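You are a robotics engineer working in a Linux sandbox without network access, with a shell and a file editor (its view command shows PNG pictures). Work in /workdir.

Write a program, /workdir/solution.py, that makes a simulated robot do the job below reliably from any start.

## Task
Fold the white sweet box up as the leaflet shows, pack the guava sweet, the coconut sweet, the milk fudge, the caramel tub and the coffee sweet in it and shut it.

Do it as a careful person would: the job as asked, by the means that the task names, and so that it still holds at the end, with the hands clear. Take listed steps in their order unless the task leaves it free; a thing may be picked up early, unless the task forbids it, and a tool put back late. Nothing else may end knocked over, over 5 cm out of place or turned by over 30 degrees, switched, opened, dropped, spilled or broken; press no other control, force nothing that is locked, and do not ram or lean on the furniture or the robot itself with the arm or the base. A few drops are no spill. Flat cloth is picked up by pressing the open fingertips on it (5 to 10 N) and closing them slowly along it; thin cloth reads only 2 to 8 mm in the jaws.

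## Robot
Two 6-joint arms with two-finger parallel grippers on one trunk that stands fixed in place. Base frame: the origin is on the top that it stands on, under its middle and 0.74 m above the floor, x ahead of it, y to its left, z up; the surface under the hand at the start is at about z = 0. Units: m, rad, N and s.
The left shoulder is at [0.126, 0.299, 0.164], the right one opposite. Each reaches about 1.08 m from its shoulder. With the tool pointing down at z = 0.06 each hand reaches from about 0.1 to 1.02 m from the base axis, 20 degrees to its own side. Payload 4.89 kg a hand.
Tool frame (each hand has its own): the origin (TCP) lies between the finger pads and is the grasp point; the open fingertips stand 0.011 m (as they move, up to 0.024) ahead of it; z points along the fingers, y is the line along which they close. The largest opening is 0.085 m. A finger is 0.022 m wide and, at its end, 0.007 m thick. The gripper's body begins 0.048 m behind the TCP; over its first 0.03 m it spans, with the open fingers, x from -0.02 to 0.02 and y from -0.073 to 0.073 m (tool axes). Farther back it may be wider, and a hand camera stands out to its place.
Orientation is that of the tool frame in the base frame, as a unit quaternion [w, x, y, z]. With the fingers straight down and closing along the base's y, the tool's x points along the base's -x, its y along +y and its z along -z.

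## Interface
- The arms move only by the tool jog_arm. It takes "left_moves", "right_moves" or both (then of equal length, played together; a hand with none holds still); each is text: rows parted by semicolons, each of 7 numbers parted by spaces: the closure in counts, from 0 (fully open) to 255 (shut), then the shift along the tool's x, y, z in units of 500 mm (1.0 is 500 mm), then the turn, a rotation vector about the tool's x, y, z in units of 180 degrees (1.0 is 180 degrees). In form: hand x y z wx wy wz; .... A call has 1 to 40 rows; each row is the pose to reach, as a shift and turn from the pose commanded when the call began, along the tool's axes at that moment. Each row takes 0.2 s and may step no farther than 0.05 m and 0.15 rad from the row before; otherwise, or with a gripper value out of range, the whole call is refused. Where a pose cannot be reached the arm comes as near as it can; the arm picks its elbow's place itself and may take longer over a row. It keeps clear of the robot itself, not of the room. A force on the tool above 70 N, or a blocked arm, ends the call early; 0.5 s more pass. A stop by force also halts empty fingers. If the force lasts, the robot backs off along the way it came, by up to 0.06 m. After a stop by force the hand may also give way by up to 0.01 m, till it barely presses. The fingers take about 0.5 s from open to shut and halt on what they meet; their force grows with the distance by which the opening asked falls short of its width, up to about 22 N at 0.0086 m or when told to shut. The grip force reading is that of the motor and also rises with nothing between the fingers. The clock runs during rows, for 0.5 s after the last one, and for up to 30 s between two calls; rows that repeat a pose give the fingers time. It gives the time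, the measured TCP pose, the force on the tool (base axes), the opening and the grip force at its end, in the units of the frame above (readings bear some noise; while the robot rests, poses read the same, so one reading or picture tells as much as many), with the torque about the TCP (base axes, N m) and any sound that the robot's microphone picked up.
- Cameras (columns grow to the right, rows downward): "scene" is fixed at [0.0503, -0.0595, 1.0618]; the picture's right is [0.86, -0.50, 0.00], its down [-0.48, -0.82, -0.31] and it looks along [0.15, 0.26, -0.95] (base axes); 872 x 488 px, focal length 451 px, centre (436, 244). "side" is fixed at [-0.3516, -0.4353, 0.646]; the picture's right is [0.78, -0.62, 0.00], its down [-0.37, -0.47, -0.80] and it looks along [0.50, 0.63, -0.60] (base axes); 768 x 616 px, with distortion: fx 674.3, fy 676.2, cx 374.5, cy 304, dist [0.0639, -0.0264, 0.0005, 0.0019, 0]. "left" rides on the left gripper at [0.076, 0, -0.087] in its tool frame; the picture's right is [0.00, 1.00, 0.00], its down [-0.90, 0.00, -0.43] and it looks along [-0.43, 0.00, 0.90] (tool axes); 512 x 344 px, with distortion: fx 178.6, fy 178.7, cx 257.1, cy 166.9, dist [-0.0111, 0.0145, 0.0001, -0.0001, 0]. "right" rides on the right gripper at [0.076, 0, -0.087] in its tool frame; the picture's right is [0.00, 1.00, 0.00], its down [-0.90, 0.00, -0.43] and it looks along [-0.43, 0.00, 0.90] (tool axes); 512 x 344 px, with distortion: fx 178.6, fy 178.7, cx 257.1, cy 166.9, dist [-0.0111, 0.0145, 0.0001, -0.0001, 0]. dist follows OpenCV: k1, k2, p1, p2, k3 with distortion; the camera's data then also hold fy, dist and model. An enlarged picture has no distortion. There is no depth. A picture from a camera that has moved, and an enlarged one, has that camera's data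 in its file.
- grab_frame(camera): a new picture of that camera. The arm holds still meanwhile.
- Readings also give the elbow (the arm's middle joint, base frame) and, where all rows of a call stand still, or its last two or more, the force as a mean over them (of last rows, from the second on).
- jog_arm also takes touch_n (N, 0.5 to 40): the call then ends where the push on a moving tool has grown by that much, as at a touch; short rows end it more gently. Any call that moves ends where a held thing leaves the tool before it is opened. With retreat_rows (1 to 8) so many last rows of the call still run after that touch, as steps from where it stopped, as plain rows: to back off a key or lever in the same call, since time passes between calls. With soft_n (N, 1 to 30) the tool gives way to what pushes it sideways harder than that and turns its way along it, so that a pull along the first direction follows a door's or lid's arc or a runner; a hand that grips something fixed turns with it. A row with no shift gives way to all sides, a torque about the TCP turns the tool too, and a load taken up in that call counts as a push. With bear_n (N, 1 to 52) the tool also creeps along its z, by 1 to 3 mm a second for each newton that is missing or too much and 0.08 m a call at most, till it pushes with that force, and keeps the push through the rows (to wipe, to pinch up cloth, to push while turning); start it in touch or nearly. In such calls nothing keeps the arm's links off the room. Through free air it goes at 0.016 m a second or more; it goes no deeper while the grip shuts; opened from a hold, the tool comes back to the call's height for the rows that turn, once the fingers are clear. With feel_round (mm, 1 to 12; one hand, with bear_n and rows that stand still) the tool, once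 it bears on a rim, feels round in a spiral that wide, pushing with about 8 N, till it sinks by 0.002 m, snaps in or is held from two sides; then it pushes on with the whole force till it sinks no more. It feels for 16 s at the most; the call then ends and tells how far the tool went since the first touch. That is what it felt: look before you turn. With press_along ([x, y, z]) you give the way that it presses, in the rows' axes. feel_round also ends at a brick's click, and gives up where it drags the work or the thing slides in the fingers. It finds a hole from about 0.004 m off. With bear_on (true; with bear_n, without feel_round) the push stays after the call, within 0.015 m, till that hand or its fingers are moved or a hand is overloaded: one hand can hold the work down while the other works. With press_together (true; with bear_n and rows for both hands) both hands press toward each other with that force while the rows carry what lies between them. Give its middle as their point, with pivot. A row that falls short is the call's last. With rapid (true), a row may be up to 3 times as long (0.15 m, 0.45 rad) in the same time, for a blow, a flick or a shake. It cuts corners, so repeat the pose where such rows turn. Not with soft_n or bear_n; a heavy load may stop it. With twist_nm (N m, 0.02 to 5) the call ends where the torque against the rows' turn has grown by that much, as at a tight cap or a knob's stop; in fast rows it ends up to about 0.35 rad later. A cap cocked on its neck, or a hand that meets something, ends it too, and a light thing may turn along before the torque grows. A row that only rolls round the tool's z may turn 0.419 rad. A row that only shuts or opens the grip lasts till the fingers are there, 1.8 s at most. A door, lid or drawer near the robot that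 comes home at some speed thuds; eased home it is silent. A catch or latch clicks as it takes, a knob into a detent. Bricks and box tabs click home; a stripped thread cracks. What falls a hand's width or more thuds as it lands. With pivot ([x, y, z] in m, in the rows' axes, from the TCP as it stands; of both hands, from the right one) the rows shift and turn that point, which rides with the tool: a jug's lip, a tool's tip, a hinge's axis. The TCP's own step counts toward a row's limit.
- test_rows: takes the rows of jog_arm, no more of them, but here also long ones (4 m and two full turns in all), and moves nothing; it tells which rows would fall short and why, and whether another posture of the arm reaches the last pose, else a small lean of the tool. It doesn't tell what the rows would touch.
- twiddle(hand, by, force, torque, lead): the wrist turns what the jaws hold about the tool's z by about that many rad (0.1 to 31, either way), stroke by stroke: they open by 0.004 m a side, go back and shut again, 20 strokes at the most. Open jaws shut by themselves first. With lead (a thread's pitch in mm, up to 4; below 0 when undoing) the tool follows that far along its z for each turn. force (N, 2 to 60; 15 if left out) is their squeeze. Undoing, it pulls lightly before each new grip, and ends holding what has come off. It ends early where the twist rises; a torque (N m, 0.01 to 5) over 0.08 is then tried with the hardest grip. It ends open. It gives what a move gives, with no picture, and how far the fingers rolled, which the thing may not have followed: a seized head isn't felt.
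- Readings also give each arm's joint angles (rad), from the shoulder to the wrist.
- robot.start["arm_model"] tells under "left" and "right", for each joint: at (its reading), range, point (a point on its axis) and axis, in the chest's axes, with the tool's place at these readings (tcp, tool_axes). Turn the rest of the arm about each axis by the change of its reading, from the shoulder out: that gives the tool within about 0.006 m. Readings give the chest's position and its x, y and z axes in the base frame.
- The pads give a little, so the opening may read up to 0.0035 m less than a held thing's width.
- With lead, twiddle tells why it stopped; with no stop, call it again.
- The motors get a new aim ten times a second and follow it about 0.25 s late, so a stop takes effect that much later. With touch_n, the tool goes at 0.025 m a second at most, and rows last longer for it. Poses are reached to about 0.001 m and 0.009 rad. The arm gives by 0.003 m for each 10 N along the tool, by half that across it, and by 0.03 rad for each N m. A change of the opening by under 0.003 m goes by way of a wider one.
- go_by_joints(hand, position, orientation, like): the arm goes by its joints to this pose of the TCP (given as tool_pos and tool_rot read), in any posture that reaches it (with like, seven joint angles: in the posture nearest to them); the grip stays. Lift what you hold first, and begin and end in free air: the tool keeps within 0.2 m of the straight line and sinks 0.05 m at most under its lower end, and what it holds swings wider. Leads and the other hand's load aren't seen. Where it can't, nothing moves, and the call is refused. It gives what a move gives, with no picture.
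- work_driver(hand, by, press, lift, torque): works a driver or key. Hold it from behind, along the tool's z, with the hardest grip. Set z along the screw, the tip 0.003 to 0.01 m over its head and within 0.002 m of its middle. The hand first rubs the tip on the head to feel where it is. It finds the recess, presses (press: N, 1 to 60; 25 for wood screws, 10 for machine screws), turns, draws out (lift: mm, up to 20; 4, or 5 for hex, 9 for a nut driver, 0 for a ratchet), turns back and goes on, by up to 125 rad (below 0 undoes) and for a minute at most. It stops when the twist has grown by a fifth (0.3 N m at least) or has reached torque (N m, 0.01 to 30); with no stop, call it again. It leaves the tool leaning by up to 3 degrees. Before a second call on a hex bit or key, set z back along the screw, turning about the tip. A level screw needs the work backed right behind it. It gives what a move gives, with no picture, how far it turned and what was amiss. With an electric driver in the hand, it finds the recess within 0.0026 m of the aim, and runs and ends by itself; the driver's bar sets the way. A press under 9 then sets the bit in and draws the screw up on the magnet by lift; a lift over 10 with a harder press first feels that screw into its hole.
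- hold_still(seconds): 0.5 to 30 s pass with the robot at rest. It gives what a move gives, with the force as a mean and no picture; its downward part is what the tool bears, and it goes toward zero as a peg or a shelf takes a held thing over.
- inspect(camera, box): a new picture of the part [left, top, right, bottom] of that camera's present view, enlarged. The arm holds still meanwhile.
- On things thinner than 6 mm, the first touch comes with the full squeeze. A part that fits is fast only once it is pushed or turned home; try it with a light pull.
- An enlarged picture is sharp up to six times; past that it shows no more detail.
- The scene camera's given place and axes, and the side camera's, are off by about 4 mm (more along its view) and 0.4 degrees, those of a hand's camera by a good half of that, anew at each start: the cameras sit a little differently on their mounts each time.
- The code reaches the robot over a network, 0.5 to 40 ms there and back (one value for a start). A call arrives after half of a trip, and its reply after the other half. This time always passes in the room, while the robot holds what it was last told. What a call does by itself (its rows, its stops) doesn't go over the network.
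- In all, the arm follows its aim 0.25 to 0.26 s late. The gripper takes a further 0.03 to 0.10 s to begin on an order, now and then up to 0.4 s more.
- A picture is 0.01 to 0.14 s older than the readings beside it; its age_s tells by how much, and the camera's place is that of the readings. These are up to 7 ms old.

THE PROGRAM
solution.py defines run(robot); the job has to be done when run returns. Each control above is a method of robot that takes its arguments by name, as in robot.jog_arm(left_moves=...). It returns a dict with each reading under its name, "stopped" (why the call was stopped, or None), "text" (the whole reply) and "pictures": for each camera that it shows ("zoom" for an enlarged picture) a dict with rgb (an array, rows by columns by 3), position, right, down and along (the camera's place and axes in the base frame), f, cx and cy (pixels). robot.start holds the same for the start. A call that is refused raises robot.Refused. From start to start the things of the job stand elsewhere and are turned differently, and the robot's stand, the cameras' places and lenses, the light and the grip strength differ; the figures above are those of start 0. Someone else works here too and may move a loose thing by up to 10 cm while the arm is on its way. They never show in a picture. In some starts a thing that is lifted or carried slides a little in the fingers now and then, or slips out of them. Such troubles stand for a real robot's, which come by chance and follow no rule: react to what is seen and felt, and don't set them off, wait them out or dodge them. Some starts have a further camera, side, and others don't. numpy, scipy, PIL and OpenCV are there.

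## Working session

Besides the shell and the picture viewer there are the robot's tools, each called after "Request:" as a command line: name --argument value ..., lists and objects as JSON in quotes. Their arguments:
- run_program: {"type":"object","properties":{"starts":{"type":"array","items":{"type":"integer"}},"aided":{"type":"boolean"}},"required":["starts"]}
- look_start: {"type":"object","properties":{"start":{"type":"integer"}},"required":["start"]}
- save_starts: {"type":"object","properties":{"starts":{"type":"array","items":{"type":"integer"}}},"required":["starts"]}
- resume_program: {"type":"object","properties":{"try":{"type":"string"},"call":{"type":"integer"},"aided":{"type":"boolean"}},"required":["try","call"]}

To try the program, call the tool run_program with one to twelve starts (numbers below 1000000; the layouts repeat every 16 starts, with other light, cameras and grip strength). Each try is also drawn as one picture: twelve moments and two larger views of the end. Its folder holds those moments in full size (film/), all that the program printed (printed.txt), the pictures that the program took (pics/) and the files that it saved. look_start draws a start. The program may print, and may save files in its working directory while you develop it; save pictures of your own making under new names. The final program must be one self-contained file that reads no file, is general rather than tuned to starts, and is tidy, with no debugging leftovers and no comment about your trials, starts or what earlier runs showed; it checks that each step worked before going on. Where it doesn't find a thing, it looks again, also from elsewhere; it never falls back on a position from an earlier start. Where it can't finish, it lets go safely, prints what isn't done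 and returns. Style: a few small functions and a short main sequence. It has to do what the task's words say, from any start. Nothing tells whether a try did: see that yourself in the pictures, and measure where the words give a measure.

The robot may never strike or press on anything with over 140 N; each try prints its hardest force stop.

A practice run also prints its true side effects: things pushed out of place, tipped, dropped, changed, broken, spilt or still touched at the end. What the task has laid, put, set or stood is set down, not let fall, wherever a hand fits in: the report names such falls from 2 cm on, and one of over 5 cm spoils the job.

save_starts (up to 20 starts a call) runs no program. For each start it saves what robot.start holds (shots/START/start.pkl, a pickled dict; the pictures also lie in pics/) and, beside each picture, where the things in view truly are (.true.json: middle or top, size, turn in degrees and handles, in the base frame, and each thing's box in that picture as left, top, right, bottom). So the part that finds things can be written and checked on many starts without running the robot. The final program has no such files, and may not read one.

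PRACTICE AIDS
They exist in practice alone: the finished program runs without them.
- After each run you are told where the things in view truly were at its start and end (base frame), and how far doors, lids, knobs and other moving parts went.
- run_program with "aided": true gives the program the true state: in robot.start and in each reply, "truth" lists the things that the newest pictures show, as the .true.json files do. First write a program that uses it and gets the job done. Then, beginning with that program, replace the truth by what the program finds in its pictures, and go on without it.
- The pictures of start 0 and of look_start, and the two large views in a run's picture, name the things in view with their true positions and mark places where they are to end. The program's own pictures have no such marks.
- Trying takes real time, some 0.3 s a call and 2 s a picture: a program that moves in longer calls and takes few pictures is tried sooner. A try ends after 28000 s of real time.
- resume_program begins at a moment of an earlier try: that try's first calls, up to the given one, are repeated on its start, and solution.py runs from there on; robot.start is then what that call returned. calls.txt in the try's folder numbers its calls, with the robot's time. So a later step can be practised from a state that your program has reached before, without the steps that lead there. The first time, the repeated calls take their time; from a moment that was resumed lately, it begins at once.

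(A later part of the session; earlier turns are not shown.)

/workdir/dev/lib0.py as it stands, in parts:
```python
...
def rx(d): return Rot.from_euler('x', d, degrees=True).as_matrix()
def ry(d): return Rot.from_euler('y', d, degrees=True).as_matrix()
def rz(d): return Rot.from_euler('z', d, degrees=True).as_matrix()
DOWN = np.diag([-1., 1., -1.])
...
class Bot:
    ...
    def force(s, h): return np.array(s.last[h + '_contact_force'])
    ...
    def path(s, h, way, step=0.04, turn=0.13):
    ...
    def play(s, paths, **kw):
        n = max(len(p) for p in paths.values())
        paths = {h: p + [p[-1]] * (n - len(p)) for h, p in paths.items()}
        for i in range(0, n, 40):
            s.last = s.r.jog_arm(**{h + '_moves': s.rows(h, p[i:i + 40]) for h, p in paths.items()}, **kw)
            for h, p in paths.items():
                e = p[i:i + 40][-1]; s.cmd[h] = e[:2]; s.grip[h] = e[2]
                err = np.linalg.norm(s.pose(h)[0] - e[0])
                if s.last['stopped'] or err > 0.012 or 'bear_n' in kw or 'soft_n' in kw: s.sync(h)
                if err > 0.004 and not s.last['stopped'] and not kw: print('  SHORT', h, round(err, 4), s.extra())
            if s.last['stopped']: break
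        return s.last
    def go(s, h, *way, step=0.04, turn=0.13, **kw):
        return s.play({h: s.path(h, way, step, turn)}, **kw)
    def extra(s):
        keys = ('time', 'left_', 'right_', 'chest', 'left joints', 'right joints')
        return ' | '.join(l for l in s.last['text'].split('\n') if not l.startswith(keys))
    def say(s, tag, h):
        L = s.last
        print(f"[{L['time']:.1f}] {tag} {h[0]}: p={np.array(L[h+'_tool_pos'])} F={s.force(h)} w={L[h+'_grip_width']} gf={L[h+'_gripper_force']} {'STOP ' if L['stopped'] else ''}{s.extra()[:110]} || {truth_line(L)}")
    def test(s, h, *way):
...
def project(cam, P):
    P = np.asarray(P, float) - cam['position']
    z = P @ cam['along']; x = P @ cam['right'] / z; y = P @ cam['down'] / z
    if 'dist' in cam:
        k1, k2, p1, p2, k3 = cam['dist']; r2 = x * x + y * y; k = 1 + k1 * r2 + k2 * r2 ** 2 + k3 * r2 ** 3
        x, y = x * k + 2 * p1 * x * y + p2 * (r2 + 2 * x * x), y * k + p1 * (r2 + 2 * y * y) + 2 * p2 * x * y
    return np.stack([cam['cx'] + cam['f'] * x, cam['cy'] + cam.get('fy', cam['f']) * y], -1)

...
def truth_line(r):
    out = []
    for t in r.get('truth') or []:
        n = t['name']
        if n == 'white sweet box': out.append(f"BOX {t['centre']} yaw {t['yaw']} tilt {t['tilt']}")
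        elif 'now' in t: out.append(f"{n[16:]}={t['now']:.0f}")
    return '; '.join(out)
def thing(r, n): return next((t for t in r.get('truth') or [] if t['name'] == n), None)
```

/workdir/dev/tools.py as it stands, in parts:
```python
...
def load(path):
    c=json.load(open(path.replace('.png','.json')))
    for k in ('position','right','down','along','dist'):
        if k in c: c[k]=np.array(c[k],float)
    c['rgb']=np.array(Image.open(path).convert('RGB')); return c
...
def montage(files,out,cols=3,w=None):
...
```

Request:
run_program --starts '[12]' --aided true

```text
start 12: the program ran to its end; ended at 26 s after 19 calls; force stops 0; side effects: none; picture: runs/006_start12/film.png
truly, at the start (base frame, m): white sweet box middle [0.085, 0.176, 0.002], turned -179.0 degrees; guava sweet middle [0.299, 0.297, 0.018], turned -86.0 degrees; white sweet box inside top [0.085, 0.175, 0.003], turned -179.0 degrees; coconut sweet middle [0.299, 0.207, 0.018], turned -90.0 degrees; milk fudge middle [0.298, 0.117, 0.018], turned -96.0 degrees; caramel tub middle [0.298, 0.027, 0.018], turned -90.0 degrees; coffee sweet middle [0.298, -0.063, 0.018], turned -87.0 degrees; sweet box leaflet middle [0.513, 0.045, 0.133], turned -73.0 degrees; yellow face cloth middle [0.356, 0.613, 0.02], its own corners [[0.258, 0.627, 0.003], [0.335, 0.555, 0.003], [0.529, 0.632, 0.003], [0.325, 0.723, 0.005]], 34% lying open; sweets board middle [0.298, 0.117, 0.005], turned -90.0 degrees; white sweet box left front ear middle [0.2, 0.288, 0.002], turned to -0.0 degrees (shut 90.0, open 0.0); white sweet box left back ear middle [0.203, 0.07, 0.002], turned to 0.0 degrees (shut 90.0, open 0.0); white sweet box left lid wing middle [0.195, -0.037, 0.002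], turned to 0.0 degrees (shut 90.0, open 0.0)
truly, at the end (base frame, m): white sweet box middle [0.112, 0.111, 0.002], turned 180.0 degrees; guava sweet middle [0.299, 0.297, 0.018], turned -86.0 degrees; white sweet box inside top [0.112, 0.109, 0.003], turned 180.0 degrees; coconut sweet middle [0.299, 0.207, 0.018], turned -90.0 degrees; milk fudge middle [0.298, 0.117, 0.018], turned -96.0 degrees; caramel tub middle [0.298, 0.027, 0.018], turned -90.0 degrees; coffee sweet middle [0.298, -0.063, 0.018], turned -87.0 degrees; white sweet box back wall middle [0.112, 0.002, 0.002], turned to 0.0 degrees (shut 90.0, open 0.0); white sweet box left back ear middle [0.228, 0.003, 0.002], turned to 0.2 degrees (shut 90.0, open 0.0); white sweet box left side middle [0.228, 0.111, 0.002], turned to 0.2 degrees (shut 90.0, open 0.0); white sweet box lid middle [0.112, -0.101, 0.002], turned to -0.0 degrees (shut 90.0, open 0.0); white sweet box right side middle [-0.004, 0.111, 0.002], turned to 0.2 degrees (shut 90.0, open 0.0); white sweet box left lid wing middle [0.218, -0.105, 0.002], turned to 0.1 degrees (shut 90.0, open 0.0); sweets board middle [0.298, 0.117, 0.005], turned -90.0 degrees; white sweet box front wall middle [0.112, 0.22, 0.002], turned to 0.1 degrees (shut 90.0, open 0.0); white sweet box left front ear middle [0.228, 0.221, 0.002], turned to -0.0 degrees (shut 90.0, open 0.0)
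truly, parts that move: white sweet box left front ear turns from 90 (shut) to 0 (open) degrees: -0 at the start, -0 to -0 on the way, -0 at the end; white sweet box left back ear turns from 90 (shut) to 0 (open) degrees: 0 at the start, 0 to 0.2 on the way, 0.2 at the end; white sweet box left lid wing turns from 90 (shut) to 0 (open) degrees: 0 at the start, 0 to 0.1 on the way, 0.1 at the end; white sweet box back wall turns from 90 (shut) to 0 (open) degrees: -0 at the start, -0 to 0.1 on the way, 0 at the end; white sweet box left side turns from 90 (shut) to 0 (open) degrees: 0 at the start, 0 to 0.2 on the way, 0.2 at the end; white sweet box right back ear turns from 90 (shut) to 0 (open) degrees: 0 at the start, 0 to 0.2 on the way, 0.2 at the end; white sweet box right side turns from 90 (shut) to 0 (open) degrees: 0 at the start, 0 to 0.2 on the way, 0.2 at the end; white sweet box lid turns from 90 (shut) to 0 (open) degrees: 0 at the start, -0.1 to 0 on the way, -0 at the end
gf=29.0  || BOX [0.093, 0.154, 0.002] yaw -179.0 tilt 0; back wall=0; left back ear=0; left side=0; right back ear=0; right side=0; lid=-0; front wall=0; left lid wing=0
[14.2] drag r: p=[0.1197 0.0915 0.0266] F=[-5.   0.  10.8] w=0.0 gf=28.9  || BOX [0.101, 0.154, 0.002] yaw -179.0 tilt 0; back wall=0; left back ear=0; left side=0; right back ear=0; right side=0; lid=-0; front wall=0; left lid wing=0
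[15.7] drag r: p=[0.1284 0.091  0.0265] F=[-3.7 -0.2 10.9] w=0.0 gf=29.1  || BOX [0.108, 0.154, 0.002] yaw -179.0 tilt 0; back wall=0; left back ear=0; left side=0; right back ear=0; lid=-0; right side=0; front wall=0; left lid wing=0
[17.2] drag r: p=[0.1301 0.0827 0.0266] F=[-1.6  4.6 11.4] w=0.0 gf=29.0  || BOX [0.11, 0.148, 0.002] yaw -179.0 tilt 0; back wall=0; left back ear=0; left side=0; right back ear=0; lid=-0; right side=0; left lid wing=0; front wall=0
[18.8] drag r: p=[0.1299 0.0724 0.0266] F=[0.3 2.9 8.4] w=0.0 gf=29.4  || BOX [0.11, 0.14, 0.002] yaw -180.0 tilt 0; back wall=0; left back ear=0; left side=0; right back ear=0; lid=-0; right side=0; left lid wing=0; front wall=0
[20.4] drag r: p=[0.1301 0.0631 0.0266] F=[-1.2  4.8 11.7] w=0.0 gf=29.0  || BOX [0.11, 0.133, 0.002] yaw -180.0 tilt 0; back wall=0; left back ear=0; left side=0; right back ear=0; lid=-0; right side=0; left lid wing=0; front wall=0
[21.9] drag r: p=[0.1294 0.0531 0.0264] F=[ 0.5  4.3 11.6] w=0.0 gf=28.8  || BOX [0.11, 0.126, 0.002] yaw -180.0 tilt 0; back wall=0; left back ear=0; left side=0; right back ear=0; lid=-0; right side=0; left lid wing=0; front wall=0
[23.4] drag r: p=[0.1297 0.0415 0.0267] F=[-0.9  4.1 10. ] w=0.0 gf=29.2  || BOX [0.11, 0.118, 0.002] yaw -180.0 tilt 0; back wall=0; left back ear=0; left side=0; lid=-0; right back ear=0; right side=0; left lid wing=0; front wall=0
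[25.0] drag r: p=[0.1317 0.0329 0.0266] F=[-0.3  4.9 11.4] w=0.0 gf=28.7  || BOX [0.112, 0.112, 0.002] yaw 180.0 tilt 0; back wall=0; left back ear=0; left side=0; lid=-0; right back ear=0; right side=0; left lid wing=0; right lid wing=0
62.37186574935913
dragged BOX [0.112, 0.112, 0.002] yaw 180.0 tilt 0; back wall=0; left back ear=0; left side=0; lid=-0; right side=0; left lid wing=0; right lid wing=0; front wall=0 1.6317317485809326
  SHORT right 0.0056 
[25.8] up r: p=[0.13   0.03   0.0512] F=[-0.7 -0.4  0.1] w=0.0 gf=31.1  || BOX [0.112, 0.111, 0.002] yaw 180.0 tilt 0; back wall=0; left back ear=0; left side=0; lid=-0; right side=0; left lid wing=0; right lid wing=0; front wall=0
```

```bash
cd /workdir; head -12 $(ls -d runs/*/ | tail -1)printed.txt
```

```text
[4.0] over r: p=[0.1003 0.1204 0.0338] F=[ 0.6 -0.5 -0.3] w=0.0 gf=30.8  || BOX [0.085, 0.176, 0.002] yaw -179.0 tilt 0; back wall=-0; left back ear=0; left side=0; right back ear=0; right side=0; lid=0; front wall=-0; left lid wing=0; wall top=-0
7.57799506187439
[5.2] touch r: p=[0.1005 0.1209 0.027 ] F=[ 0.6 -0.2  0.5] w=0.0 gf=28.6 STOP stopped in row 1 (right hand): the force on the tool changed by as much as was asked; the commanded pose now l || BOX [0.085, 0.176, 0.002] yaw -179.0 tilt 0; back wall=0; left back ear=0; left side=0; right back ear=0; right side=0; lid=-0; front wall=-0; left lid wing=0; wall top=-0
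10.716351509094238
[6.4] bear r: p=[0.1005 0.1209 0.0267] F=[-0.6 -3.6 12. ] w=0.0 gf=28.6  || BOX [0.085, 0.176, 0.002] yaw -179.0 tilt 0; back wall=0; left back ear=0; left side=0; right back ear=0; right side=0; lid=-0; front wall=-0; left lid wing=0; wall top=-0
13.598947286605835
[8.0] drag r: p=[0.1006 0.1133 0.027 ] F=[1.1 3.9 8.1] w=0.0 gf=29.3  || BOX [0.086, 0.171, 0.002] yaw -179.0 tilt 0; back wall=0; left back ear=0; left side=0; right back ear=0; right side=0; lid=-0; front wall=0; left lid wing=0; wall top=-0
[9.5] drag r: p=[0.1009 0.1038 0.0266] F=[-0.4  4.8 12.1] w=0.0 gf=28.6  || BOX [0.086, 0.163, 0.002] yaw -179.0 tilt 0; back wall=0; left back ear=0; left side=0; right back ear=0; right side=0; lid=-0; front wall=0; left lid wing=0; right lid wing=0
[11.1] drag r: p=[0.1    0.0935 0.0268] F=[ 0.4  3.8 11.6] w=0.0 gf=28.5  || BOX [0.086, 0.155, 0.002] yaw -179.0 tilt 0; back wall=0; left back ear=0; left side=0; right back ear=0; right side=0; lid=-0; front wall=0; left lid wing=0; right lid wing=0
[12.6] drag r: p=[0.1092 0.0921 0.0265] F=[-5.6 -0.3 13.7] w=0.0 gf=29.0  || BOX [0.093, 0.154, 0.002] yaw -179.0 tilt 0; back wall=0; left back ear=0; left side=0; right back ear=0; right side=0; lid=-0; front wall=0; left lid wing=0
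[14.2] drag r: p=[0.1197 0.0915 0.0266] F=[-5.   0.  10.8] w=0.0 gf=28.9  || BOX [0.101, 0.154, 0.002] yaw -179.0 tilt 0; back wall=0; left back ear=0; left side=0; right back ear=0; right side=0; lid=-0; front wall=0; left lid wing=0
[15.7] drag r: p=[0.1284 0.091  0.0265] F=[-3.7 -0.2 10.9] w=0.0 gf=29.1  || BOX [0.108, 0.154, 0.002] yaw -179.0 tilt 0; back wall=0; left back ear=0; left side=0; right back ear=0; lid=-0; right side=0; front wall=0; left lid wing=0
```

```bash
cd /workdir; cat >> dev/tools.py <<'EOF'
HALF=[(0,-188),(31,-188),(33,-191),(65,-191),(67,-188),(85,-188),(88,-140),(88,-135),(93,-135),(93,-84),(94.5,-84),(94.5,-142),(128,-142),(138.5,-122),(138.5,-81),(140.5,-81),(140.5,81),(138.5,81),(138.5,117),(128,136.5),(94.5,136.5),(94.5,84),(92,84),(92,133),(88,133),(88,140),(98,143),(112,158),(128.5,184),(128.5,268),(88,284),(88,291),(83,291),(71,332),(0,332)]
OUT=np.array(HALF+[(-x,y) for x,y in HALF[::-1]])/1000
def truths(i):
    T={}
    for f in glob.glob(f'/workdir/shots/{i}/pics/*.true.json'):
        for t in json.load(open(f))['things']: T[t['name']]=t
    return T
EOF
python3 -c "
import sys; sys.path.insert(0,'dev')
from tools import *
S=280
W=np.zeros((4*270,4*480,3),np.uint8)
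for i in range(16):
    T=truths(i); cam=load(f'shots/{i}/pics/000_scene.png')
    ys=0.85-np.arange(480)/S; xs=0.72-np.arange(270)/S
    Y,X=np.meshgrid(ys,xs); uv=project(cam,np.stack([X,Y,0*X],-1)).astype(np.float32)
    im=cv2.remap(cam['rgb'],uv[...,0],uv[...,1],cv2.INTER_LINEAR)
    def px(P): P=np.asarray(P); return np.stack([(0.85-P[...,1])*S,(0.72-P[...,0])*S],-1).round().astype(np.int32)
    for n,t in T.items():
        if 'size' in t and 'centre' in t:
            o=OUT if n=='white sweet box' else np.array([[1,1],[1,-1],[-1,-1],[-1,1]])*np.array(t['size'][:2])/2
            cv2.polylines(im,[px(o@rz(t['yaw'])[:2,:2].T+t['centre'][:2])],True,(255,0,255),1)
        if 'corners' in t: cv2.polylines(im,[px(np.array(t['corners']))],True,(0,255,255),1)
    for c,r in(((0,0),.05),((.06,.42),.075),((.06,-.42),.075)): cv2.circle(im,tuple(int(v) for v in px(c)),int(r*S),(255,0,0),2)
    cv2.putText(im,str(i),(5,25),0,0.8,(255,255,0),2)
    W[i//4*270:i//4*270+270,i%4*480:i%4*480+480]=im
Image.fromarray(W).save('pics/maps.png')
"
```

```text
(no output)
```

View /workdir/pics/maps.png

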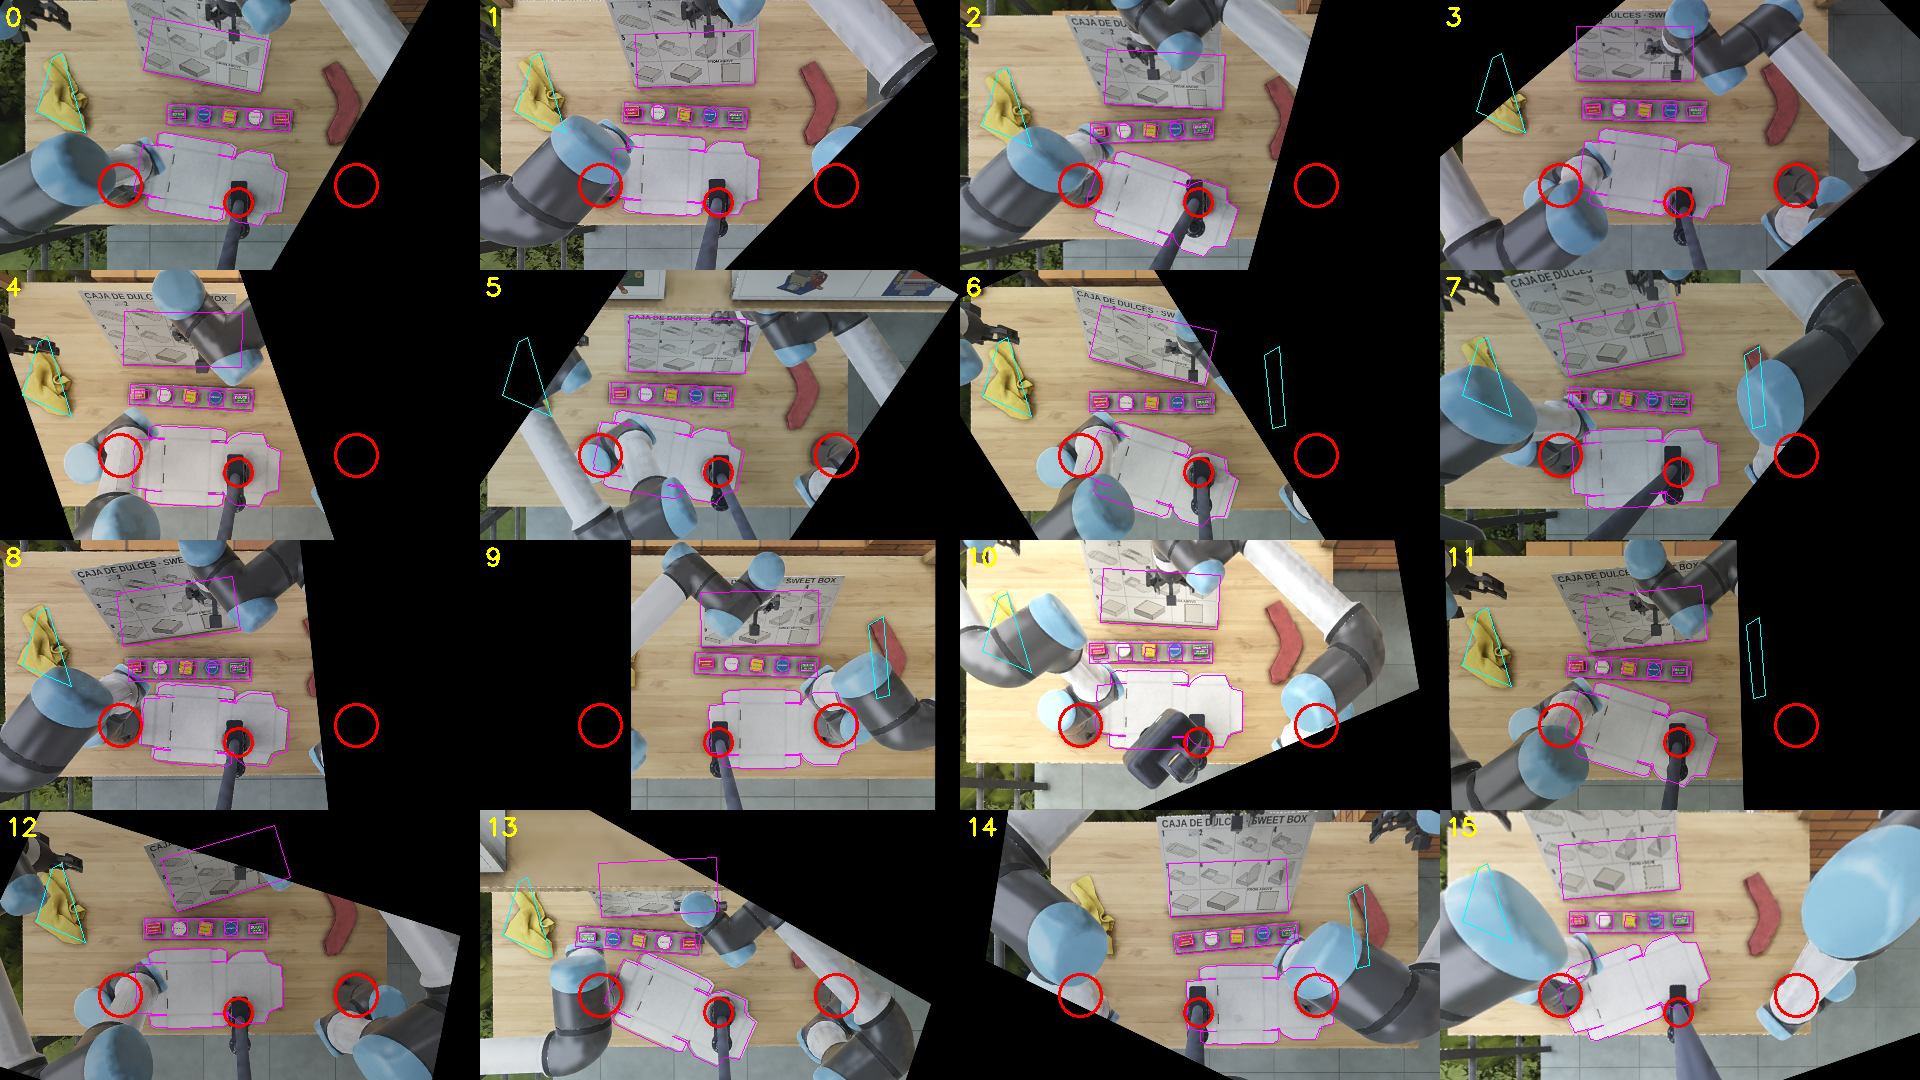

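```bash
cd /workdir/dev; cat >> lib0.py <<'EOF'

def tip(w): return 0.0105 + np.sqrt(0.0575 ** 2 - (w / 2 - 0.0057) ** 2) - 0.044
def counts(w): return int(np.clip(round(255 * (1 - w / 0.085)), 0, 255))
Z = np.array([0, 0, 1.])
def box_of(r):
    t = thing(r, 'white sweet box'); c = np.array(t['centre']); c[2] = 0; return c, rz(t['yaw'])
def crease_tool(u, phi, sgn):
    """tool axes: closing along u rolled up by phi degrees; tool y = sgn*u"""
    a = np.radians(phi); e = u * np.cos(a) + Z * np.sin(a); z = -Z * np.cos(a) + u * np.sin(a)
    y = sgn * e; return np.column_stack([np.cross(y, z), y, z]), e, z
EOF
cat > e4.py <<'EOF'
def run(robot):
    b=Bot(robot); h='right'
    c,B=box_of(robot.start)
    u=B@[-1,0,0]; o=c+B@[-0.0915,0.055,0]
    def pose(phi,w,dz=0,a=0.004,wc=None):
        R,e,z=crease_tool(u,phi,-1)
        piv=o-u*(a+0.007)+Z*(0.003+dz)
        return piv+e*(0.007+w/2)-z*tip(w),R,counts(w if wc is None else wc)
    p,R,g=pose(-2.5,0.058,0.01)
    b.go(h,([0.25,0.0,0.3],),(p+[0,0,0.2],R,g),(p,)); b.say('over',h)
    r=robot.grab_frame(camera='scene'); 
    b.go(h,pose(-2.5,0.058,-0.004),(None,),(None,),step=0.004); b.say('press',h)
    b.go(h,pose(-2.5,0.054,-0.004,wc=0.050),(None,),(None,)); b.say('close',h)
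    for phi,w in((3,0.050),(8,0.050),(15,0.050),(22,0.046),(22,0.040),(15,0.03),(8,0.02),(0,0.01)):
        b.go(h,pose(phi,w+0.003,-0.004,wc=w),(None,),turn=0.05); b.say(f'roll {phi} {w}',h)
        if phi==15 and w>0.04: robot.grab_frame(camera='right')
    robot.grab_frame(camera='right')
    b.go(h,pose(0,0.03,-0.003),(None,)); b.say('open',h)
    b.go(h,pose(0,0.06,-0.003),(None,)); b.say('open',h)
    b.go(h,pose(0,0.06,0.08),(None,)); b.say('up',h)
    r=robot.grab_frame(camera='scene'); print(truth_line(r))
EOF
cat lib0.py e4.py > ../solution.py
```

```text
(no output)
```

Request:
run_program --starts '[12]' --aided true

```text
start 12: the program ran to its end; ended at 22 s after 18 calls; force stops 0; side effects: none; picture: runs/007_start12/film.png
truly, at the start (base frame, m): white sweet box middle [0.085, 0.176, 0.002], turned -179.0 degrees; guava sweet middle [0.299, 0.297, 0.018], turned -86.0 degrees; white sweet box inside top [0.085, 0.175, 0.003], turned -179.0 degrees; coconut sweet middle [0.299, 0.207, 0.018], turned -90.0 degrees; milk fudge middle [0.298, 0.117, 0.018], turned -96.0 degrees; caramel tub middle [0.298, 0.027, 0.018], turned -90.0 degrees; coffee sweet middle [0.298, -0.063, 0.018], turned -87.0 degrees; sweet box leaflet middle [0.513, 0.045, 0.133], turned -73.0 degrees; yellow face cloth middle [0.356, 0.613, 0.02], its own corners [[0.258, 0.627, 0.003], [0.335, 0.555, 0.003], [0.529, 0.632, 0.003], [0.325, 0.723, 0.005]], 34% lying open; sweets board middle [0.298, 0.117, 0.005], turned -90.0 degrees; white sweet box left front ear middle [0.2, 0.288, 0.002], turned to -0.0 degrees (shut 90.0, open 0.0); white sweet box left back ear middle [0.203, 0.07, 0.002], turned to 0.0 degrees (shut 90.0, open 0.0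); white sweet box left lid wing middle [0.195, -0.037, 0.002], turned to 0.0 degrees (shut 90.0, open 0.0)
truly, at the end (base frame, m): white sweet box middle [0.093, 0.176, 0.002], turned -179.0 degrees; guava sweet middle [0.299, 0.297, 0.018], turned -86.0 degrees; white sweet box inside top [0.093, 0.175, 0.003], turned -179.0 degrees; coconut sweet middle [0.299, 0.207, 0.018], turned -90.0 degrees; milk fudge middle [0.298, 0.117, 0.018], turned -96.0 degrees; caramel tub middle [0.298, 0.027, 0.018], turned -90.0 degrees; coffee sweet middle [0.298, -0.063, 0.018], turned -87.0 degrees; white sweet box left back ear middle [0.211, 0.07, 0.002], turned to 0.2 degrees (shut 90.0, open 0.0); white sweet box left side middle [0.21, 0.178, 0.002], turned to -0.0 degrees (shut 90.0, open 0.0); sweets board middle [0.298, 0.117, 0.005], turned -90.0 degrees; white sweet box back wall middle [0.095, 0.068, 0.002], turned to 0.0 degrees (shut 90.0, open 0.0); white sweet box left lid wing middle [0.203, -0.037, 0.002], turned to 0.0 degrees (shut 90.0, open 0.0); white sweet box left front ear middle [0.207, 0.288, 0.002], turned to 0.0 degrees (shut 90.0, open 0.0); white sweet box lid middle [0.097, -0.036, 0.002], turned to -0.0 degrees (shut 90.0, open 0.0); white sweet box front wall middle [0.091, 0.285, 0.002], turned to 0.0 degrees (shut 90.0, open 0.0); white sweet box wall top middle [0.091, 0.313, 0.002], turned to 0.0 degrees (shut 90.0, open 0.0)
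truly, parts that move: white sweet box left front ear turns from 90 (shut) to 0 (open) degrees: -0 at the start, -0 to -0 on the way, 0 at the end; white sweet box left back ear turns from 90 (shut) to 0 (open) degrees: 0 at the start, 0 to 0.2 on the way, 0.2 at the end; white sweet box left lid wing turns from 90 (shut) to 0 (open) degrees: 0 at the start, 0 to 0 on the way, 0 at the end; white sweet box left side turns from 90 (shut) to 0 (open) degrees: 0 at the start, 0 to 5.4 on the way, -0 at the end; white sweet box back wall turns from 90 (shut) to 0 (open) degrees: -0 at the start, -0 to 0.1 on the way, 0 at the end; white sweet box lid turns from 90 (shut) to 0 (open) degrees: 0 at the start, -0.1 to 0 on the way, -0 at the end; white sweet box front wall turns from 90 (shut) to 0 (open) degrees: -0 at the start, -0 to -0 on the way, 0 at the end; white sweet box wall top turns from 90 (shut) to 0 (open) degrees: -0 at the start, -0 to -0 on the way, 0 at the end
the measured one || BOX [0.085, 0.177, 0.002] yaw -179.0 tilt 0; left back ear=0; left side=0; back wall=0; left lid wing=0; left front ear=-0; lid=-0; front wall=0; wall top=-0
[12.0] roll 15 0.05 r: p=[0.1925 0.1226 0.029 ] F=[-2.7  2.   5.3] w=0.0502 gf=0.9  || BOX [0.085, 0.176, 0.002] yaw -179.0 tilt 0; left back ear=0; left side=0; back wall=0; left lid wing=0; left front ear=-0; lid=-0; front wall=0; wall top=-0
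[13.4] roll 22 0.046 r: p=[0.1866 0.1222 0.0306] F=[-1.1  0.   4.3] w=0.047 gf=0.3  || BOX [0.086, 0.175, 0.002] yaw -179.0 tilt 0; left back ear=0; left side=0; back wall=0; left lid wing=0; left front ear=-0; lid=-0; front wall=0; wall top=-0
[14.4] roll 22 0.04 r: p=[0.1846 0.1229 0.03  ] F=[ 0.5 -1.2  3.8] w=0.0404 gf=0.1  || BOX [0.087, 0.176, 0.002] yaw -179.0 tilt 0; left back ear=0; left side=0; back wall=0; left lid wing=0; left front ear=-0; lid=-0; front wall=0; wall top=-0
[15.7] roll 15 0.03 r: p=[0.1818 0.1221 0.0278] F=[1.1 0.  2.5] w=0.0307 gf=0.1  || BOX [0.086, 0.175, 0.002] yaw -179.0 tilt 0; left back ear=0; left side=0; back wall=0; left lid wing=0; left front ear=-0; lid=-0; front wall=0; wall top=-0
[17.1] roll 8 0.02 r: p=[0.1808 0.1221 0.0252] F=[ 0.4 -0.4  3.9] w=0.021 gf=0.1  || BOX [0.088, 0.176, 0.002] yaw -179.0 tilt 0; left back ear=0; left side=0; back wall=0; left lid wing=0; left front ear=-0; lid=-0; front wall=0; wall top=-0
[18.4] roll 0 0.01 r: p=[0.1804 0.1225 0.0269] F=[ 3.6 -0.1 11.2] w=0.0104 gf=1.3  || BOX [0.084, 0.176, 0.002] yaw -179.0 tilt 0; left back ear=0; left side=0; back wall=0; left lid wing=0; left front ear=0; lid=-0; front wall=0; wall top=0
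[19.4] open r: p=[0.1859 0.1217 0.0261] F=[-2.8  1.2  7.7] w=0.0308 gf=1.1  || BOX [0.088, 0.175, 0.002] yaw -179.0 tilt 0; left back ear=0; left side=0; back wall=0; left lid wing=0; left front ear=0; lid=-0; front wall=-0; wall top=0
[20.4] open r: p=[0.2039 0.1215 0.0214] F=[-3.2 -1.9  9.4] w=0.0609 gf=2.9  || BOX [0.093, 0.176, 0.002] yaw -179.0 tilt 0; left back ear=0; left side=-0; back wall=0; left lid wing=0; left front ear=0; lid=-0; front wall=0; wall top=0
[21.7] up r: p=[0.2037 0.1212 0.1028] F=[0.4 0.6 0.4] w=0.0602 gf=0.2  || BOX [0.093, 0.176, 0.002] yaw -179.0 tilt 0; left back ear=0; left side=-0; back wall=0; left lid wing=0; left front ear=0; lid=-0; front wall=0; wall top=0
BOX [0.093, 0.176, 0.002] yaw -179.0 tilt 0; left back ear=0; left side=-0; back wall=0; left lid wing=0; left front ear=0; lid=-0; front wall=0; wall top=0
```

```bash
cd /workdir; cat $(ls -d runs/*/ | tail -1)printed.txt | cut -c1-230 | head -12
```

```text
[5.4] over r: p=[0.2055 0.1221 0.0313] F=[-0.5  0.  -0.1] w=0.0578 gf=0.2  || BOX [0.085, 0.176, 0.002] yaw -179.0 tilt 0; left back ear=0; left side=0; back wall=-0; left lid wing=0; left front ear=-0; lid=0; front wall=-0; wall 
  SHORT right 0.0042 
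[7.2] press r: p=[0.204  0.1236 0.0206] F=[ 0.4 -0.9 10.6] w=0.0588 gf=1.8  || BOX [0.085, 0.176, 0.002] yaw -179.0 tilt 0; left back ear=0; left side=0; back wall=0; left lid wing=0; left front ear=-0; lid=-0; front wall=-0; wall
  SHORT right 0.005 
[8.3] close r: p=[0.2024 0.1236 0.0222] F=[ 1.5 -1.8 11.6] w=0.0505 gf=3.7  || BOX [0.086, 0.177, 0.002] yaw -179.0 tilt 0; left back ear=0; left side=0; back wall=0; left lid wing=0; left front ear=-0; lid=-0; front wall=0; wall 
[9.5] roll 3 0.05 r: p=[0.1993 0.1238 0.0247] F=[ 2.6 -0.5  7.6] w=0.0505 gf=4.5  || BOX [0.085, 0.177, 0.002] yaw -179.0 tilt 0; left back ear=0; left side=5; back wall=0; left lid wing=0; left front ear=-0; lid=-0; front wall=0;
[10.7] roll 8 0.05 r: p=[0.197  0.1241 0.0271] F=[0.1 0.3 2. ] w=0.0498 gf=0.0 STOP stopped in row 3 (right hand): the held thing left the tool; the commanded pose is now the measured one || BOX [0.085, 0.177, 0.002] yaw -179.0 ti
[12.0] roll 15 0.05 r: p=[0.1925 0.1226 0.029 ] F=[-2.7  2.   5.3] w=0.0502 gf=0.9  || BOX [0.085, 0.176, 0.002] yaw -179.0 tilt 0; left back ear=0; left side=0; back wall=0; left lid wing=0; left front ear=-0; lid=-0; front wall=
[13.4] roll 22 0.046 r: p=[0.1866 0.1222 0.0306] F=[-1.1  0.   4.3] w=0.047 gf=0.3  || BOX [0.086, 0.175, 0.002] yaw -179.0 tilt 0; left back ear=0; left side=0; back wall=0; left lid wing=0; left front ear=-0; lid=-0; front wall=
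[14.4] roll 22 0.04 r: p=[0.1846 0.1229 0.03  ] F=[ 0.5 -1.2  3.8] w=0.0404 gf=0.1  || BOX [0.087, 0.176, 0.002] yaw -179.0 tilt 0; left back ear=0; left side=0; back wall=0; left lid wing=0; left front ear=-0; lid=-0; front wall=
[15.7] roll 15 0.03 r: p=[0.1818 0.1221 0.0278] F=[1.1 0.  2.5] w=0.0307 gf=0.1  || BOX [0.086, 0.175, 0.002] yaw -179.0 tilt 0; left back ear=0; left side=0; back wall=0; left lid wing=0; left front ear=-0; lid=-0; front wall=0; 
[17.1] roll 8 0.02 r: p=[0.1808 0.1221 0.0252] F=[ 0.4 -0.4  3.9] w=0.021 gf=0.1  || BOX [0.088, 0.176, 0.002] yaw -179.0 tilt 0; left back ear=0; left side=0; back wall=0; left lid wing=0; left front ear=-0; lid=-0; front wall=0;
```

```bash
cd /workdir/dev; python3 - <<'EOF'
s=open('lib0.py').read()
s=s.replace("""        print(f"[{L['time']:.1f}] {tag}""","""        log(f"[{L['time']:.1f}] {tag}""")
s=s.replace("print('  SHORT', h, round(err, 4), s.extra())","log('  SHORT', h, round(err, 4), s.extra())").replace("err > 0.004 and","err > 0.004 and np.linalg.norm(s.force(h)) < 3 and")
s=s.replace("""out.append(f"BOX {t['centre']} yaw {t['yaw']} tilt {t['tilt']}")""","""out.append(f"BOX {[round(v*1000) for v in t['centre']]} {t['yaw']:.0f} t{t['tilt']}")""")
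s=s.replace("""elif 'now' in t: out.append(f"{n[16:]}={t['now']:.0f}")""","""elif 'now' in t and abs(t['now'])>0.7: out.append(f"{''.join(w[0] for w in n[16:].split())}={t['now']:.0f}")""")
s=s.replace("{s.extra()[:110]}","{s.extra().replace('stopped in ','')[:60]}")
s+='''
def log(*a):
    with open('log.txt','a') as f: print(*a,file=f)
'''
open('lib0.py','w').write(s)
EOF
cat > ../last.sh <<'EOF'
#!/bin/bash
cd /workdir; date; d=$(ls -d runs/*/ | tail -1); echo $d; cat $(find $d -name log.txt) | cut -c1-${1:-220}
EOF
chmod +x ../last.sh
cat > e5.py <<'EOF'
def run(robot):
    b=Bot(robot); h='right'
    c,B=box_of(robot.start)
    u=B@[-1,0,0]; o=c+B@[-0.0915,0.055,0]
    def pose(uo,zo,w,N=0,wc=None,phi=None):
        if phi is None: phi=np.degrees(np.arcsin((zo-0.003)/(w+0.007)))
        R,e,z=crease_tool(u,phi,-1)
        return o+u*uo+Z*(zo-N*0.00036)-e*w/2-z*tip(w),R,counts(w if wc is None else wc)
    p,R,g=pose(0.054,0.0,0.078,-30)
    b.go(h,([0.25,0.0,0.3],),(p+[0,0,0.2],R,g),(p,)); b.say('over',h)
    r=robot.grab_frame(camera='scene'); 
    b.go(h,pose(0.054,0.0,0.078,10),(None,),step=0.004); b.say('press',h)
    b.go(h,pose(0.048,0.001,0.072,18)); b.say('close',h)
    way=[]
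    for k,th in enumerate((6,14,22,31,40)):
        t=np.radians(th); w=0.072-0.0035*(k+1)
        way.append(pose(0.048*np.cos(t)-0.001*(k+1),0.001+0.049*np.sin(t),w,18,wc=w-0.003))
    b.go(h,*way,turn=0.149); b.say('lift',h)
    robot.grab_frame(camera='right')
    b.go(h,(None,None,0),(None,),(None,)); b.say('open',h)
    b.go(h,(b.cmd[h][0]+[0,0,0.08],),(None,)); b.say('up',h)
    r=robot.grab_frame(camera='scene'); b.last=robot.hold_still(seconds=3); b.say('wait',h)
EOF
cat lib0.py e5.py > ../solution.py
```

```text
(no output)
```

Request:
run_program --starts '[12]' --aided true

```text
start 12: the program ran to its end; ended at 16 s after 10 calls; force stops 0; side effects: none; picture: runs/008_start12/film.png
truly, at the start (base frame, m): white sweet box middle [0.085, 0.176, 0.002], turned -179.0 degrees; guava sweet middle [0.299, 0.297, 0.018], turned -86.0 degrees; white sweet box inside top [0.085, 0.175, 0.003], turned -179.0 degrees; coconut sweet middle [0.299, 0.207, 0.018], turned -90.0 degrees; milk fudge middle [0.298, 0.117, 0.018], turned -96.0 degrees; caramel tub middle [0.298, 0.027, 0.018], turned -90.0 degrees; coffee sweet middle [0.298, -0.063, 0.018], turned -87.0 degrees; sweet box leaflet middle [0.513, 0.045, 0.133], turned -73.0 degrees; yellow face cloth middle [0.356, 0.613, 0.02], its own corners [[0.258, 0.627, 0.003], [0.335, 0.555, 0.003], [0.529, 0.632, 0.003], [0.325, 0.723, 0.005]], 34% lying open; sweets board middle [0.298, 0.117, 0.005], turned -90.0 degrees; white sweet box left front ear middle [0.2, 0.288, 0.002], turned to -0.0 degrees (shut 90.0, open 0.0); white sweet box left back ear middle [0.203, 0.07, 0.002], turned to 0.0 degrees (shut 90.0, open 0.0); white sweet box left lid wing middle [0.195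, -0.037, 0.002], turned to 0.0 degrees (shut 90.0, open 0.0)
truly, at the end (base frame, m): white sweet box middle [0.079, 0.176, 0.002], turned -179.0 degrees; guava sweet middle [0.299, 0.297, 0.018], turned -86.0 degrees; white sweet box inside top [0.079, 0.175, 0.003], turned -179.0 degrees; coconut sweet middle [0.299, 0.207, 0.018], turned -90.0 degrees; milk fudge middle [0.298, 0.117, 0.018], turned -96.0 degrees; caramel tub middle [0.298, 0.027, 0.018], turned -90.0 degrees; coffee sweet middle [0.298, -0.063, 0.018], turned -87.0 degrees; white sweet box left back ear middle [0.197, 0.07, 0.002], turned to 0.1 degrees (shut 90.0, open 0.0); white sweet box left side middle [0.195, 0.179, 0.002], turned to 0.1 degrees (shut 90.0, open 0.0); white sweet box back wall middle [0.081, 0.068, 0.002], turned to 0.0 degrees (shut 90.0, open 0.0); sweets board middle [0.298, 0.117, 0.005], turned -90.0 degrees; white sweet box left lid wing middle [0.189, -0.037, 0.002], turned to 0.0 degrees (shut 90.0, open 0.0); white sweet box left front ear middle [0.193, 0.288, 0.002], turned to 0.0 degrees (shut 90.0, open 0.0); white sweet box lid middle [0.083, -0.036, 0.002], turned to -0.0 degrees (shut 90.0, open 0.0); white sweet box front wall middle [0.077, 0.285, 0.002], turned to 0.1 degrees (shut 90.0, open 0.0); white sweet box wall top middle [0.076, 0.313, 0.002], turned to -0.0 degrees (shut 90.0, open 0.0)
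truly, parts that move: white sweet box left front ear turns from 90 (shut) to 0 (open) degrees: -0 at the start, -0 to -0 on the way, 0 at the end; white sweet box left back ear turns from 90 (shut) to 0 (open) degrees: 0 at the start, 0 to 0.1 on the way, 0.1 at the end; white sweet box left lid wing turns from 90 (shut) to 0 (open) degrees: 0 at the start, 0 to 0 on the way, 0 at the end; white sweet box left side turns from 90 (shut) to 0 (open) degrees: 0 at the start, 0 to 0.1 on the way, 0.1 at the end; white sweet box back wall turns from 90 (shut) to 0 (open) degrees: -0 at the start, -0 to 0.1 on the way, 0 at the end; white sweet box lid turns from 90 (shut) to 0 (open) degrees: 0 at the start, 0 to 0 on the way, -0 at the end; white sweet box front wall turns from 90 (shut) to 0 (open) degrees: -0 at the start, -0 to 0.1 on the way, 0.1 at the end; white sweet box wall top turns from 90 (shut) to 0 (open) degrees: -0 at the start, -0 to -0 on the way, -0 at the end
```

```bash
/workdir/last.sh
```

```text
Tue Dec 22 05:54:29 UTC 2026
runs/008_start12/
[5.4] over r: p=[0.1949 0.122  0.0256] F=[-0.5 -0.1 -0.4] w=0.0778 gf=0.2  || BOX [85, 176, 2] -179 t0
[7.0] press r: p=[0.1935 0.1232 0.0144] F=[ 0.1 -2.7 10.4] w=0.0794 gf=3.6  || BOX [85, 176, 2] -179 t0
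[8.3] close r: p=[0.1912 0.1231 0.0164] F=[ 3.7 -2.2 13.3] w=0.0736 gf=8.0  || BOX [86, 177, 2] -179 t0
[10.0] lift r: p=[0.1752 0.1235 0.0321] F=[ 0.1 -0.6  3.1] w=0.0521 gf=0.1  || BOX [84, 176, 2] -179 t0
[11.4] open r: p=[0.175  0.1233 0.0315] F=[-0.2 -0.8  2. ] w=0.0856 gf=0.1  || BOX [79, 176, 2] -179 t0
[12.6] up r: p=[0.1738 0.1238 0.1109] F=[ 0.9 -0.2 -0.3] w=0.085 gf=0.1  || BOX [79, 176, 2] -179 t0
[16.2] wait r: p=[0.1738 0.1238 0.1107] F=[-0.3  1.1 -0.3] w=0.085 gf=0.1  || BOX [79, 176, 2] -179 t0
```

```bash
cd /workdir/dev; cat > e6.py <<'EOF'
def run(robot):
    b=Bot(robot); h='right'
    P=np.array([0.33,-0.2,0.0])
    b.go(h,([0.3,-0.2,0.3],),(P+[0,0,0.1],))
    for w,ax,angs in((0.0,'x',(0,20,45)),(0.0,'y',(25,)),(0.05,'x',(0,10,25,45)),(0.085,'x',(0,10,25,45))):
        for a in angs:
            R=(rx(a) if ax=='x' else ry(a))@DOWN
            pts=np.array([[sx*0.011,sy*(w/2+t),tip(w)] for sx in(-1,1) for sy in(-1,1) for t in(0,0.007)])
            z0=-(pts@R.T)[:,2].min()
            b.go(h,(P+[0,0,z0+0.012],R,counts(w)),(None,))
            b.go(h,(P+[0,0,z0-0.006],),touch_n=2,step=0.003)
            p,Rm=b.pose(h); wm=b.last[h+'_grip_width']
            pts=np.array([[sx*0.011,sy*(wm/2+t),tip(wm)] for sx in(-1,1) for sy in(-1,1) for t in(0,0.007)])
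            e1=p[2]+(pts@Rm.T)[:,2].min(); f1=b.force(h)[2]
            b.go(h,(b.cmd[h][0]-[0,0,0.005],),(None,),(None,))
            p,Rm=b.pose(h); wm2=b.last[h+'_grip_width']
            pts=np.array([[sx*0.011,sy*(wm2/2+t),tip(wm2)] for sx in(-1,1) for sy in(-1,1) for t in(0,0.007)])
            log(w,ax,a,'w',wm,'lowest model point %.4f F %.1f'%(e1,f1),'| pressed: w',wm2,'low %.4f'%(p[2]+(pts@Rm.T)[:,2].min()),b.force(h),'rot',np.degrees(Rot.from_matrix(Rm@R.T).as_rotvec()).round(1))
            b.go(h,(b.cmd[h][0]+[0,0,0.02],))
    b.go(h,([0.25,-0.1,0.35],DOWN@rz(90),counts(0.03)))
    R=np.column_stack([[0,0,1],[-1,0,0],[0,-1,0]]).astype(float)
    b.go('left',([0.3,0.3,0.4],rz(-90)@DOWN),([0.25,0.12,0.38],rx(-65)@rz(-90)@DOWN))
    b.say('l','left')
    r=robot.grab_frame(camera='left')
    r=robot.inspect(camera='left',box=[176,60,336,200])
EOF
cat lib0.py e6.py > ../solution.py
```

```text
(no output)
```

Request:
run_program --starts '[13]'

```text
start 13: the program ran to its end; ended at 73 s after 53 calls; force stops 0; side effects: none; picture: runs/009_start13/film.png
truly, at the start (base frame, m): white sweet box middle [0.032, 0.201, 0.002], turned 156.0 degrees; guava sweet middle [0.243, 0.108, 0.018], turned 90.0 degrees; white sweet box inside top [0.031, 0.199, 0.003], turned 156.0 degrees; coconut sweet middle [0.249, 0.198, 0.018], turned 86.0 degrees; milk fudge middle [0.255, 0.288, 0.018], turned 80.0 degrees; caramel tub middle [0.261, 0.378, 0.018], turned 86.0 degrees; coffee sweet middle [0.267, 0.468, 0.018], turned 89.0 degrees; sweet box leaflet middle [0.444, 0.213, 0.133], turned -87.0 degrees; yellow face cloth middle [0.306, 0.663, 0.02], its own corners [[0.208, 0.677, 0.003], [0.285, 0.605, 0.003], [0.479, 0.682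, 0.003], [0.275, 0.773, 0.005]], 34% lying open; sweets board middle [0.255, 0.288, 0.005], turned 86.0 degrees; white sweet box left side middle [0.138, 0.153, 0.002], turned to 0.0 degrees (shut 90.0, open 0.0); white sweet box left front ear middle [0.183, 0.253, 0.002], turned to -0.0 degrees (shut 90.0, open 0.0); white sweet box left back ear middle [0.093, 0.054, 0.002], turned to 0.0 degrees (shut 90.0, open 0.0)
truly, at the end (base frame, m): white sweet box middle [0.032, 0.201, 0.002], turned 156.0 degrees; guava sweet middle [0.243, 0.108, 0.018], turned 90.0 degrees; white sweet box inside top [0.031, 0.199, 0.003], turned 156.0 degrees; coconut sweet middle [0.249, 0.198, 0.018], turned 86.0 degrees; milk fudge middle [0.255, 0.288, 0.018], turned 80.0 degrees; caramel tub middle [0.261, 0.378, 0.018], turned 86.0 degrees; coffee sweet middle [0.267, 0.468, 0.018], turned 89.0 degrees; sweet box leaflet middle [0.444, 0.213, 0.133], turned -87.0 degrees; white sweet box left side middle [0.138, 0.153, 0.002], turned to 0.0 degrees (shut 90.0, open 0.0); red sock middle [0.294, -0.303, 0.008], its own corners (two of the hem, then the upper outer ends) [[0.153, -0.271, 0.012], [0.289, -0.369, 0.008], [0.446, -0.291, 0.011], [0.418, -0.242, 0.016]], the middle of its top edge [0.266, -0.299, 0.006], 100% lying open; red sock middle [0.294, -0.299, 0.002], its own corners (two of the hem, then the upper outer ends) [[0.152, -0.267, 0.004], [0.289, -0.366, 0.002], [0.447, -0.288, 0.003], [0.417, -0.236, 0.006]], the middle of its top edge [0.266, -0.295, 0.001], 100% lying open; white sweet box left front ear middle [0.183, 0.253, 0.002], turned to -0.0 degrees (shut 90.0, open 0.0); sweets board middle [0.255, 0.288, 0.005], turned 86.0 degrees; white sweet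 box left lid wing middle [0.039, -0.039, 0.002], turned to 0.0 degrees (shut 90.0, open 0.0); white sweet box left back ear middle [0.093, 0.054, 0.002], turned to 0.0 degrees (shut 90.0, open 0.0)
truly, parts that move: white sweet box left side turns from 90 (shut) to 0 (open) degrees: 0 at the start, 0 to 0 on the way, 0 at the end; white sweet box left front ear turns from 90 (shut) to 0 (open) degrees: -0 at the start, -0 to -0 on the way, -0 at the end; white sweet box left back ear turns from 90 (shut) to 0 (open) degrees: 0 at the start, 0 to 0 on the way, 0 at the end; white sweet box left lid wing turns from 90 (shut) to 0 (open) degrees: 0 at the start, 0 to 0 on the way, 0 at the end; white sweet box lid turns from 90 (shut) to 0 (open) degrees: -0 at the start, -0 to -0 on the way, -0 at the end; white sweet box lid flap turns from 90 (shut) to 0 (open) degrees: 0 at the start, 0 to 0 on the way, 0 at the end
```

```bash
/workdir/last.sh
```

```text
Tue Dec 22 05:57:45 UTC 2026
runs/009_start13/
0.0 x 0 w 0.0 lowest model point 0.0003 F 0.2 | pressed: w 0.0 low 0.0002 [-3.1 -1.5 16. ] rot [ 0.  -0.1  0. ]
0.0 x 20 w 0.0 lowest model point -0.0007 F 0.5 | pressed: w 0.0 low -0.0009 [-4.7 -1.4 16.4] rot [0.1 0.1 0.1]
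0.0 x 45 w 0.0 lowest model point -0.0016 F 0.2 | pressed: w 0.0 low -0.0017 [-1.8 -0.8 21.6] rot [ 0.2 -0.1 -0.4]
0.0 y 25 w 0.0 lowest model point 0.0003 F 1.0 | pressed: w 0.0 low 0.0001 [-6.1 -3.6 18.9] rot [-0.1  0.2  0.1]
0.05 x 0 w 0.0405 lowest model point 0.0001 F 8.0 | pressed: w 0.0495 low 0.0001 [-4.5 -0.8 18. ] rot [0.  0.  0.2]
0.05 x 10 w 0.0501 lowest model point -0.0002 F 1.7 | pressed: w 0.0507 low -0.0008 [-3.5 -5.3 15.1] rot [-0.7  0.1  0. ]
0.05 x 25 w 0.0501 lowest model point -0.0006 F 3.2 | pressed: w 0.0507 low -0.0031 [-0.3 -4.1  6.1] rot [-0.3  0.1 -0.3]
0.05 x 45 w 0.0495 lowest model point -0.0005 F 2.0 | pressed: w 0.0504 low -0.0051 [ 0.8 -2.1  4.7] rot [-0.1  0.   0.3]
0.085 x 0 w 0.0851 lowest model point 0.0002 F 0.9 | pressed: w 0.0856 low 0.0003 [-0.9 -0.4 11.8] rot [ 0.  -0.2 -0.3]
0.085 x 10 w 0.085 lowest model point -0.0002 F 0.9 | pressed: w 0.0863 low -0.0008 [-0.5 -4.8 10.1] rot [-1.1 -0.   0.2]
0.085 x 25 w 0.0852 lowest model point -0.0005 F 2.0 | pressed: w 0.0862 low -0.0042 [-1.2 -2.8  4. ] rot [-0.3  0.2 -0.3]
0.085 x 45 w 0.0851 lowest model point -0.0008 F 1.5 | pressed: w 0.086 low -0.0052 [-0.5 -2.3  3.2] rot [-0.3 -0.1  0.3]
[72.6] l l: p=[0.2511 0.1204 0.3789] F=[-0.5 -0.2 -0.3] w=0.0853 gf=0.0  || 
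```

```bash
cd /workdir; python3 -c "
import sys; sys.path.insert(0,'dev')
from tools import *
montage(sorted(glob.glob('runs/009_start13/pics/05*.png'))+sorted(glob.glob('runs/008_start12/pics/00[1-9]_right.png')),'pics/m.png',3)"
```

```text
(no output)
```

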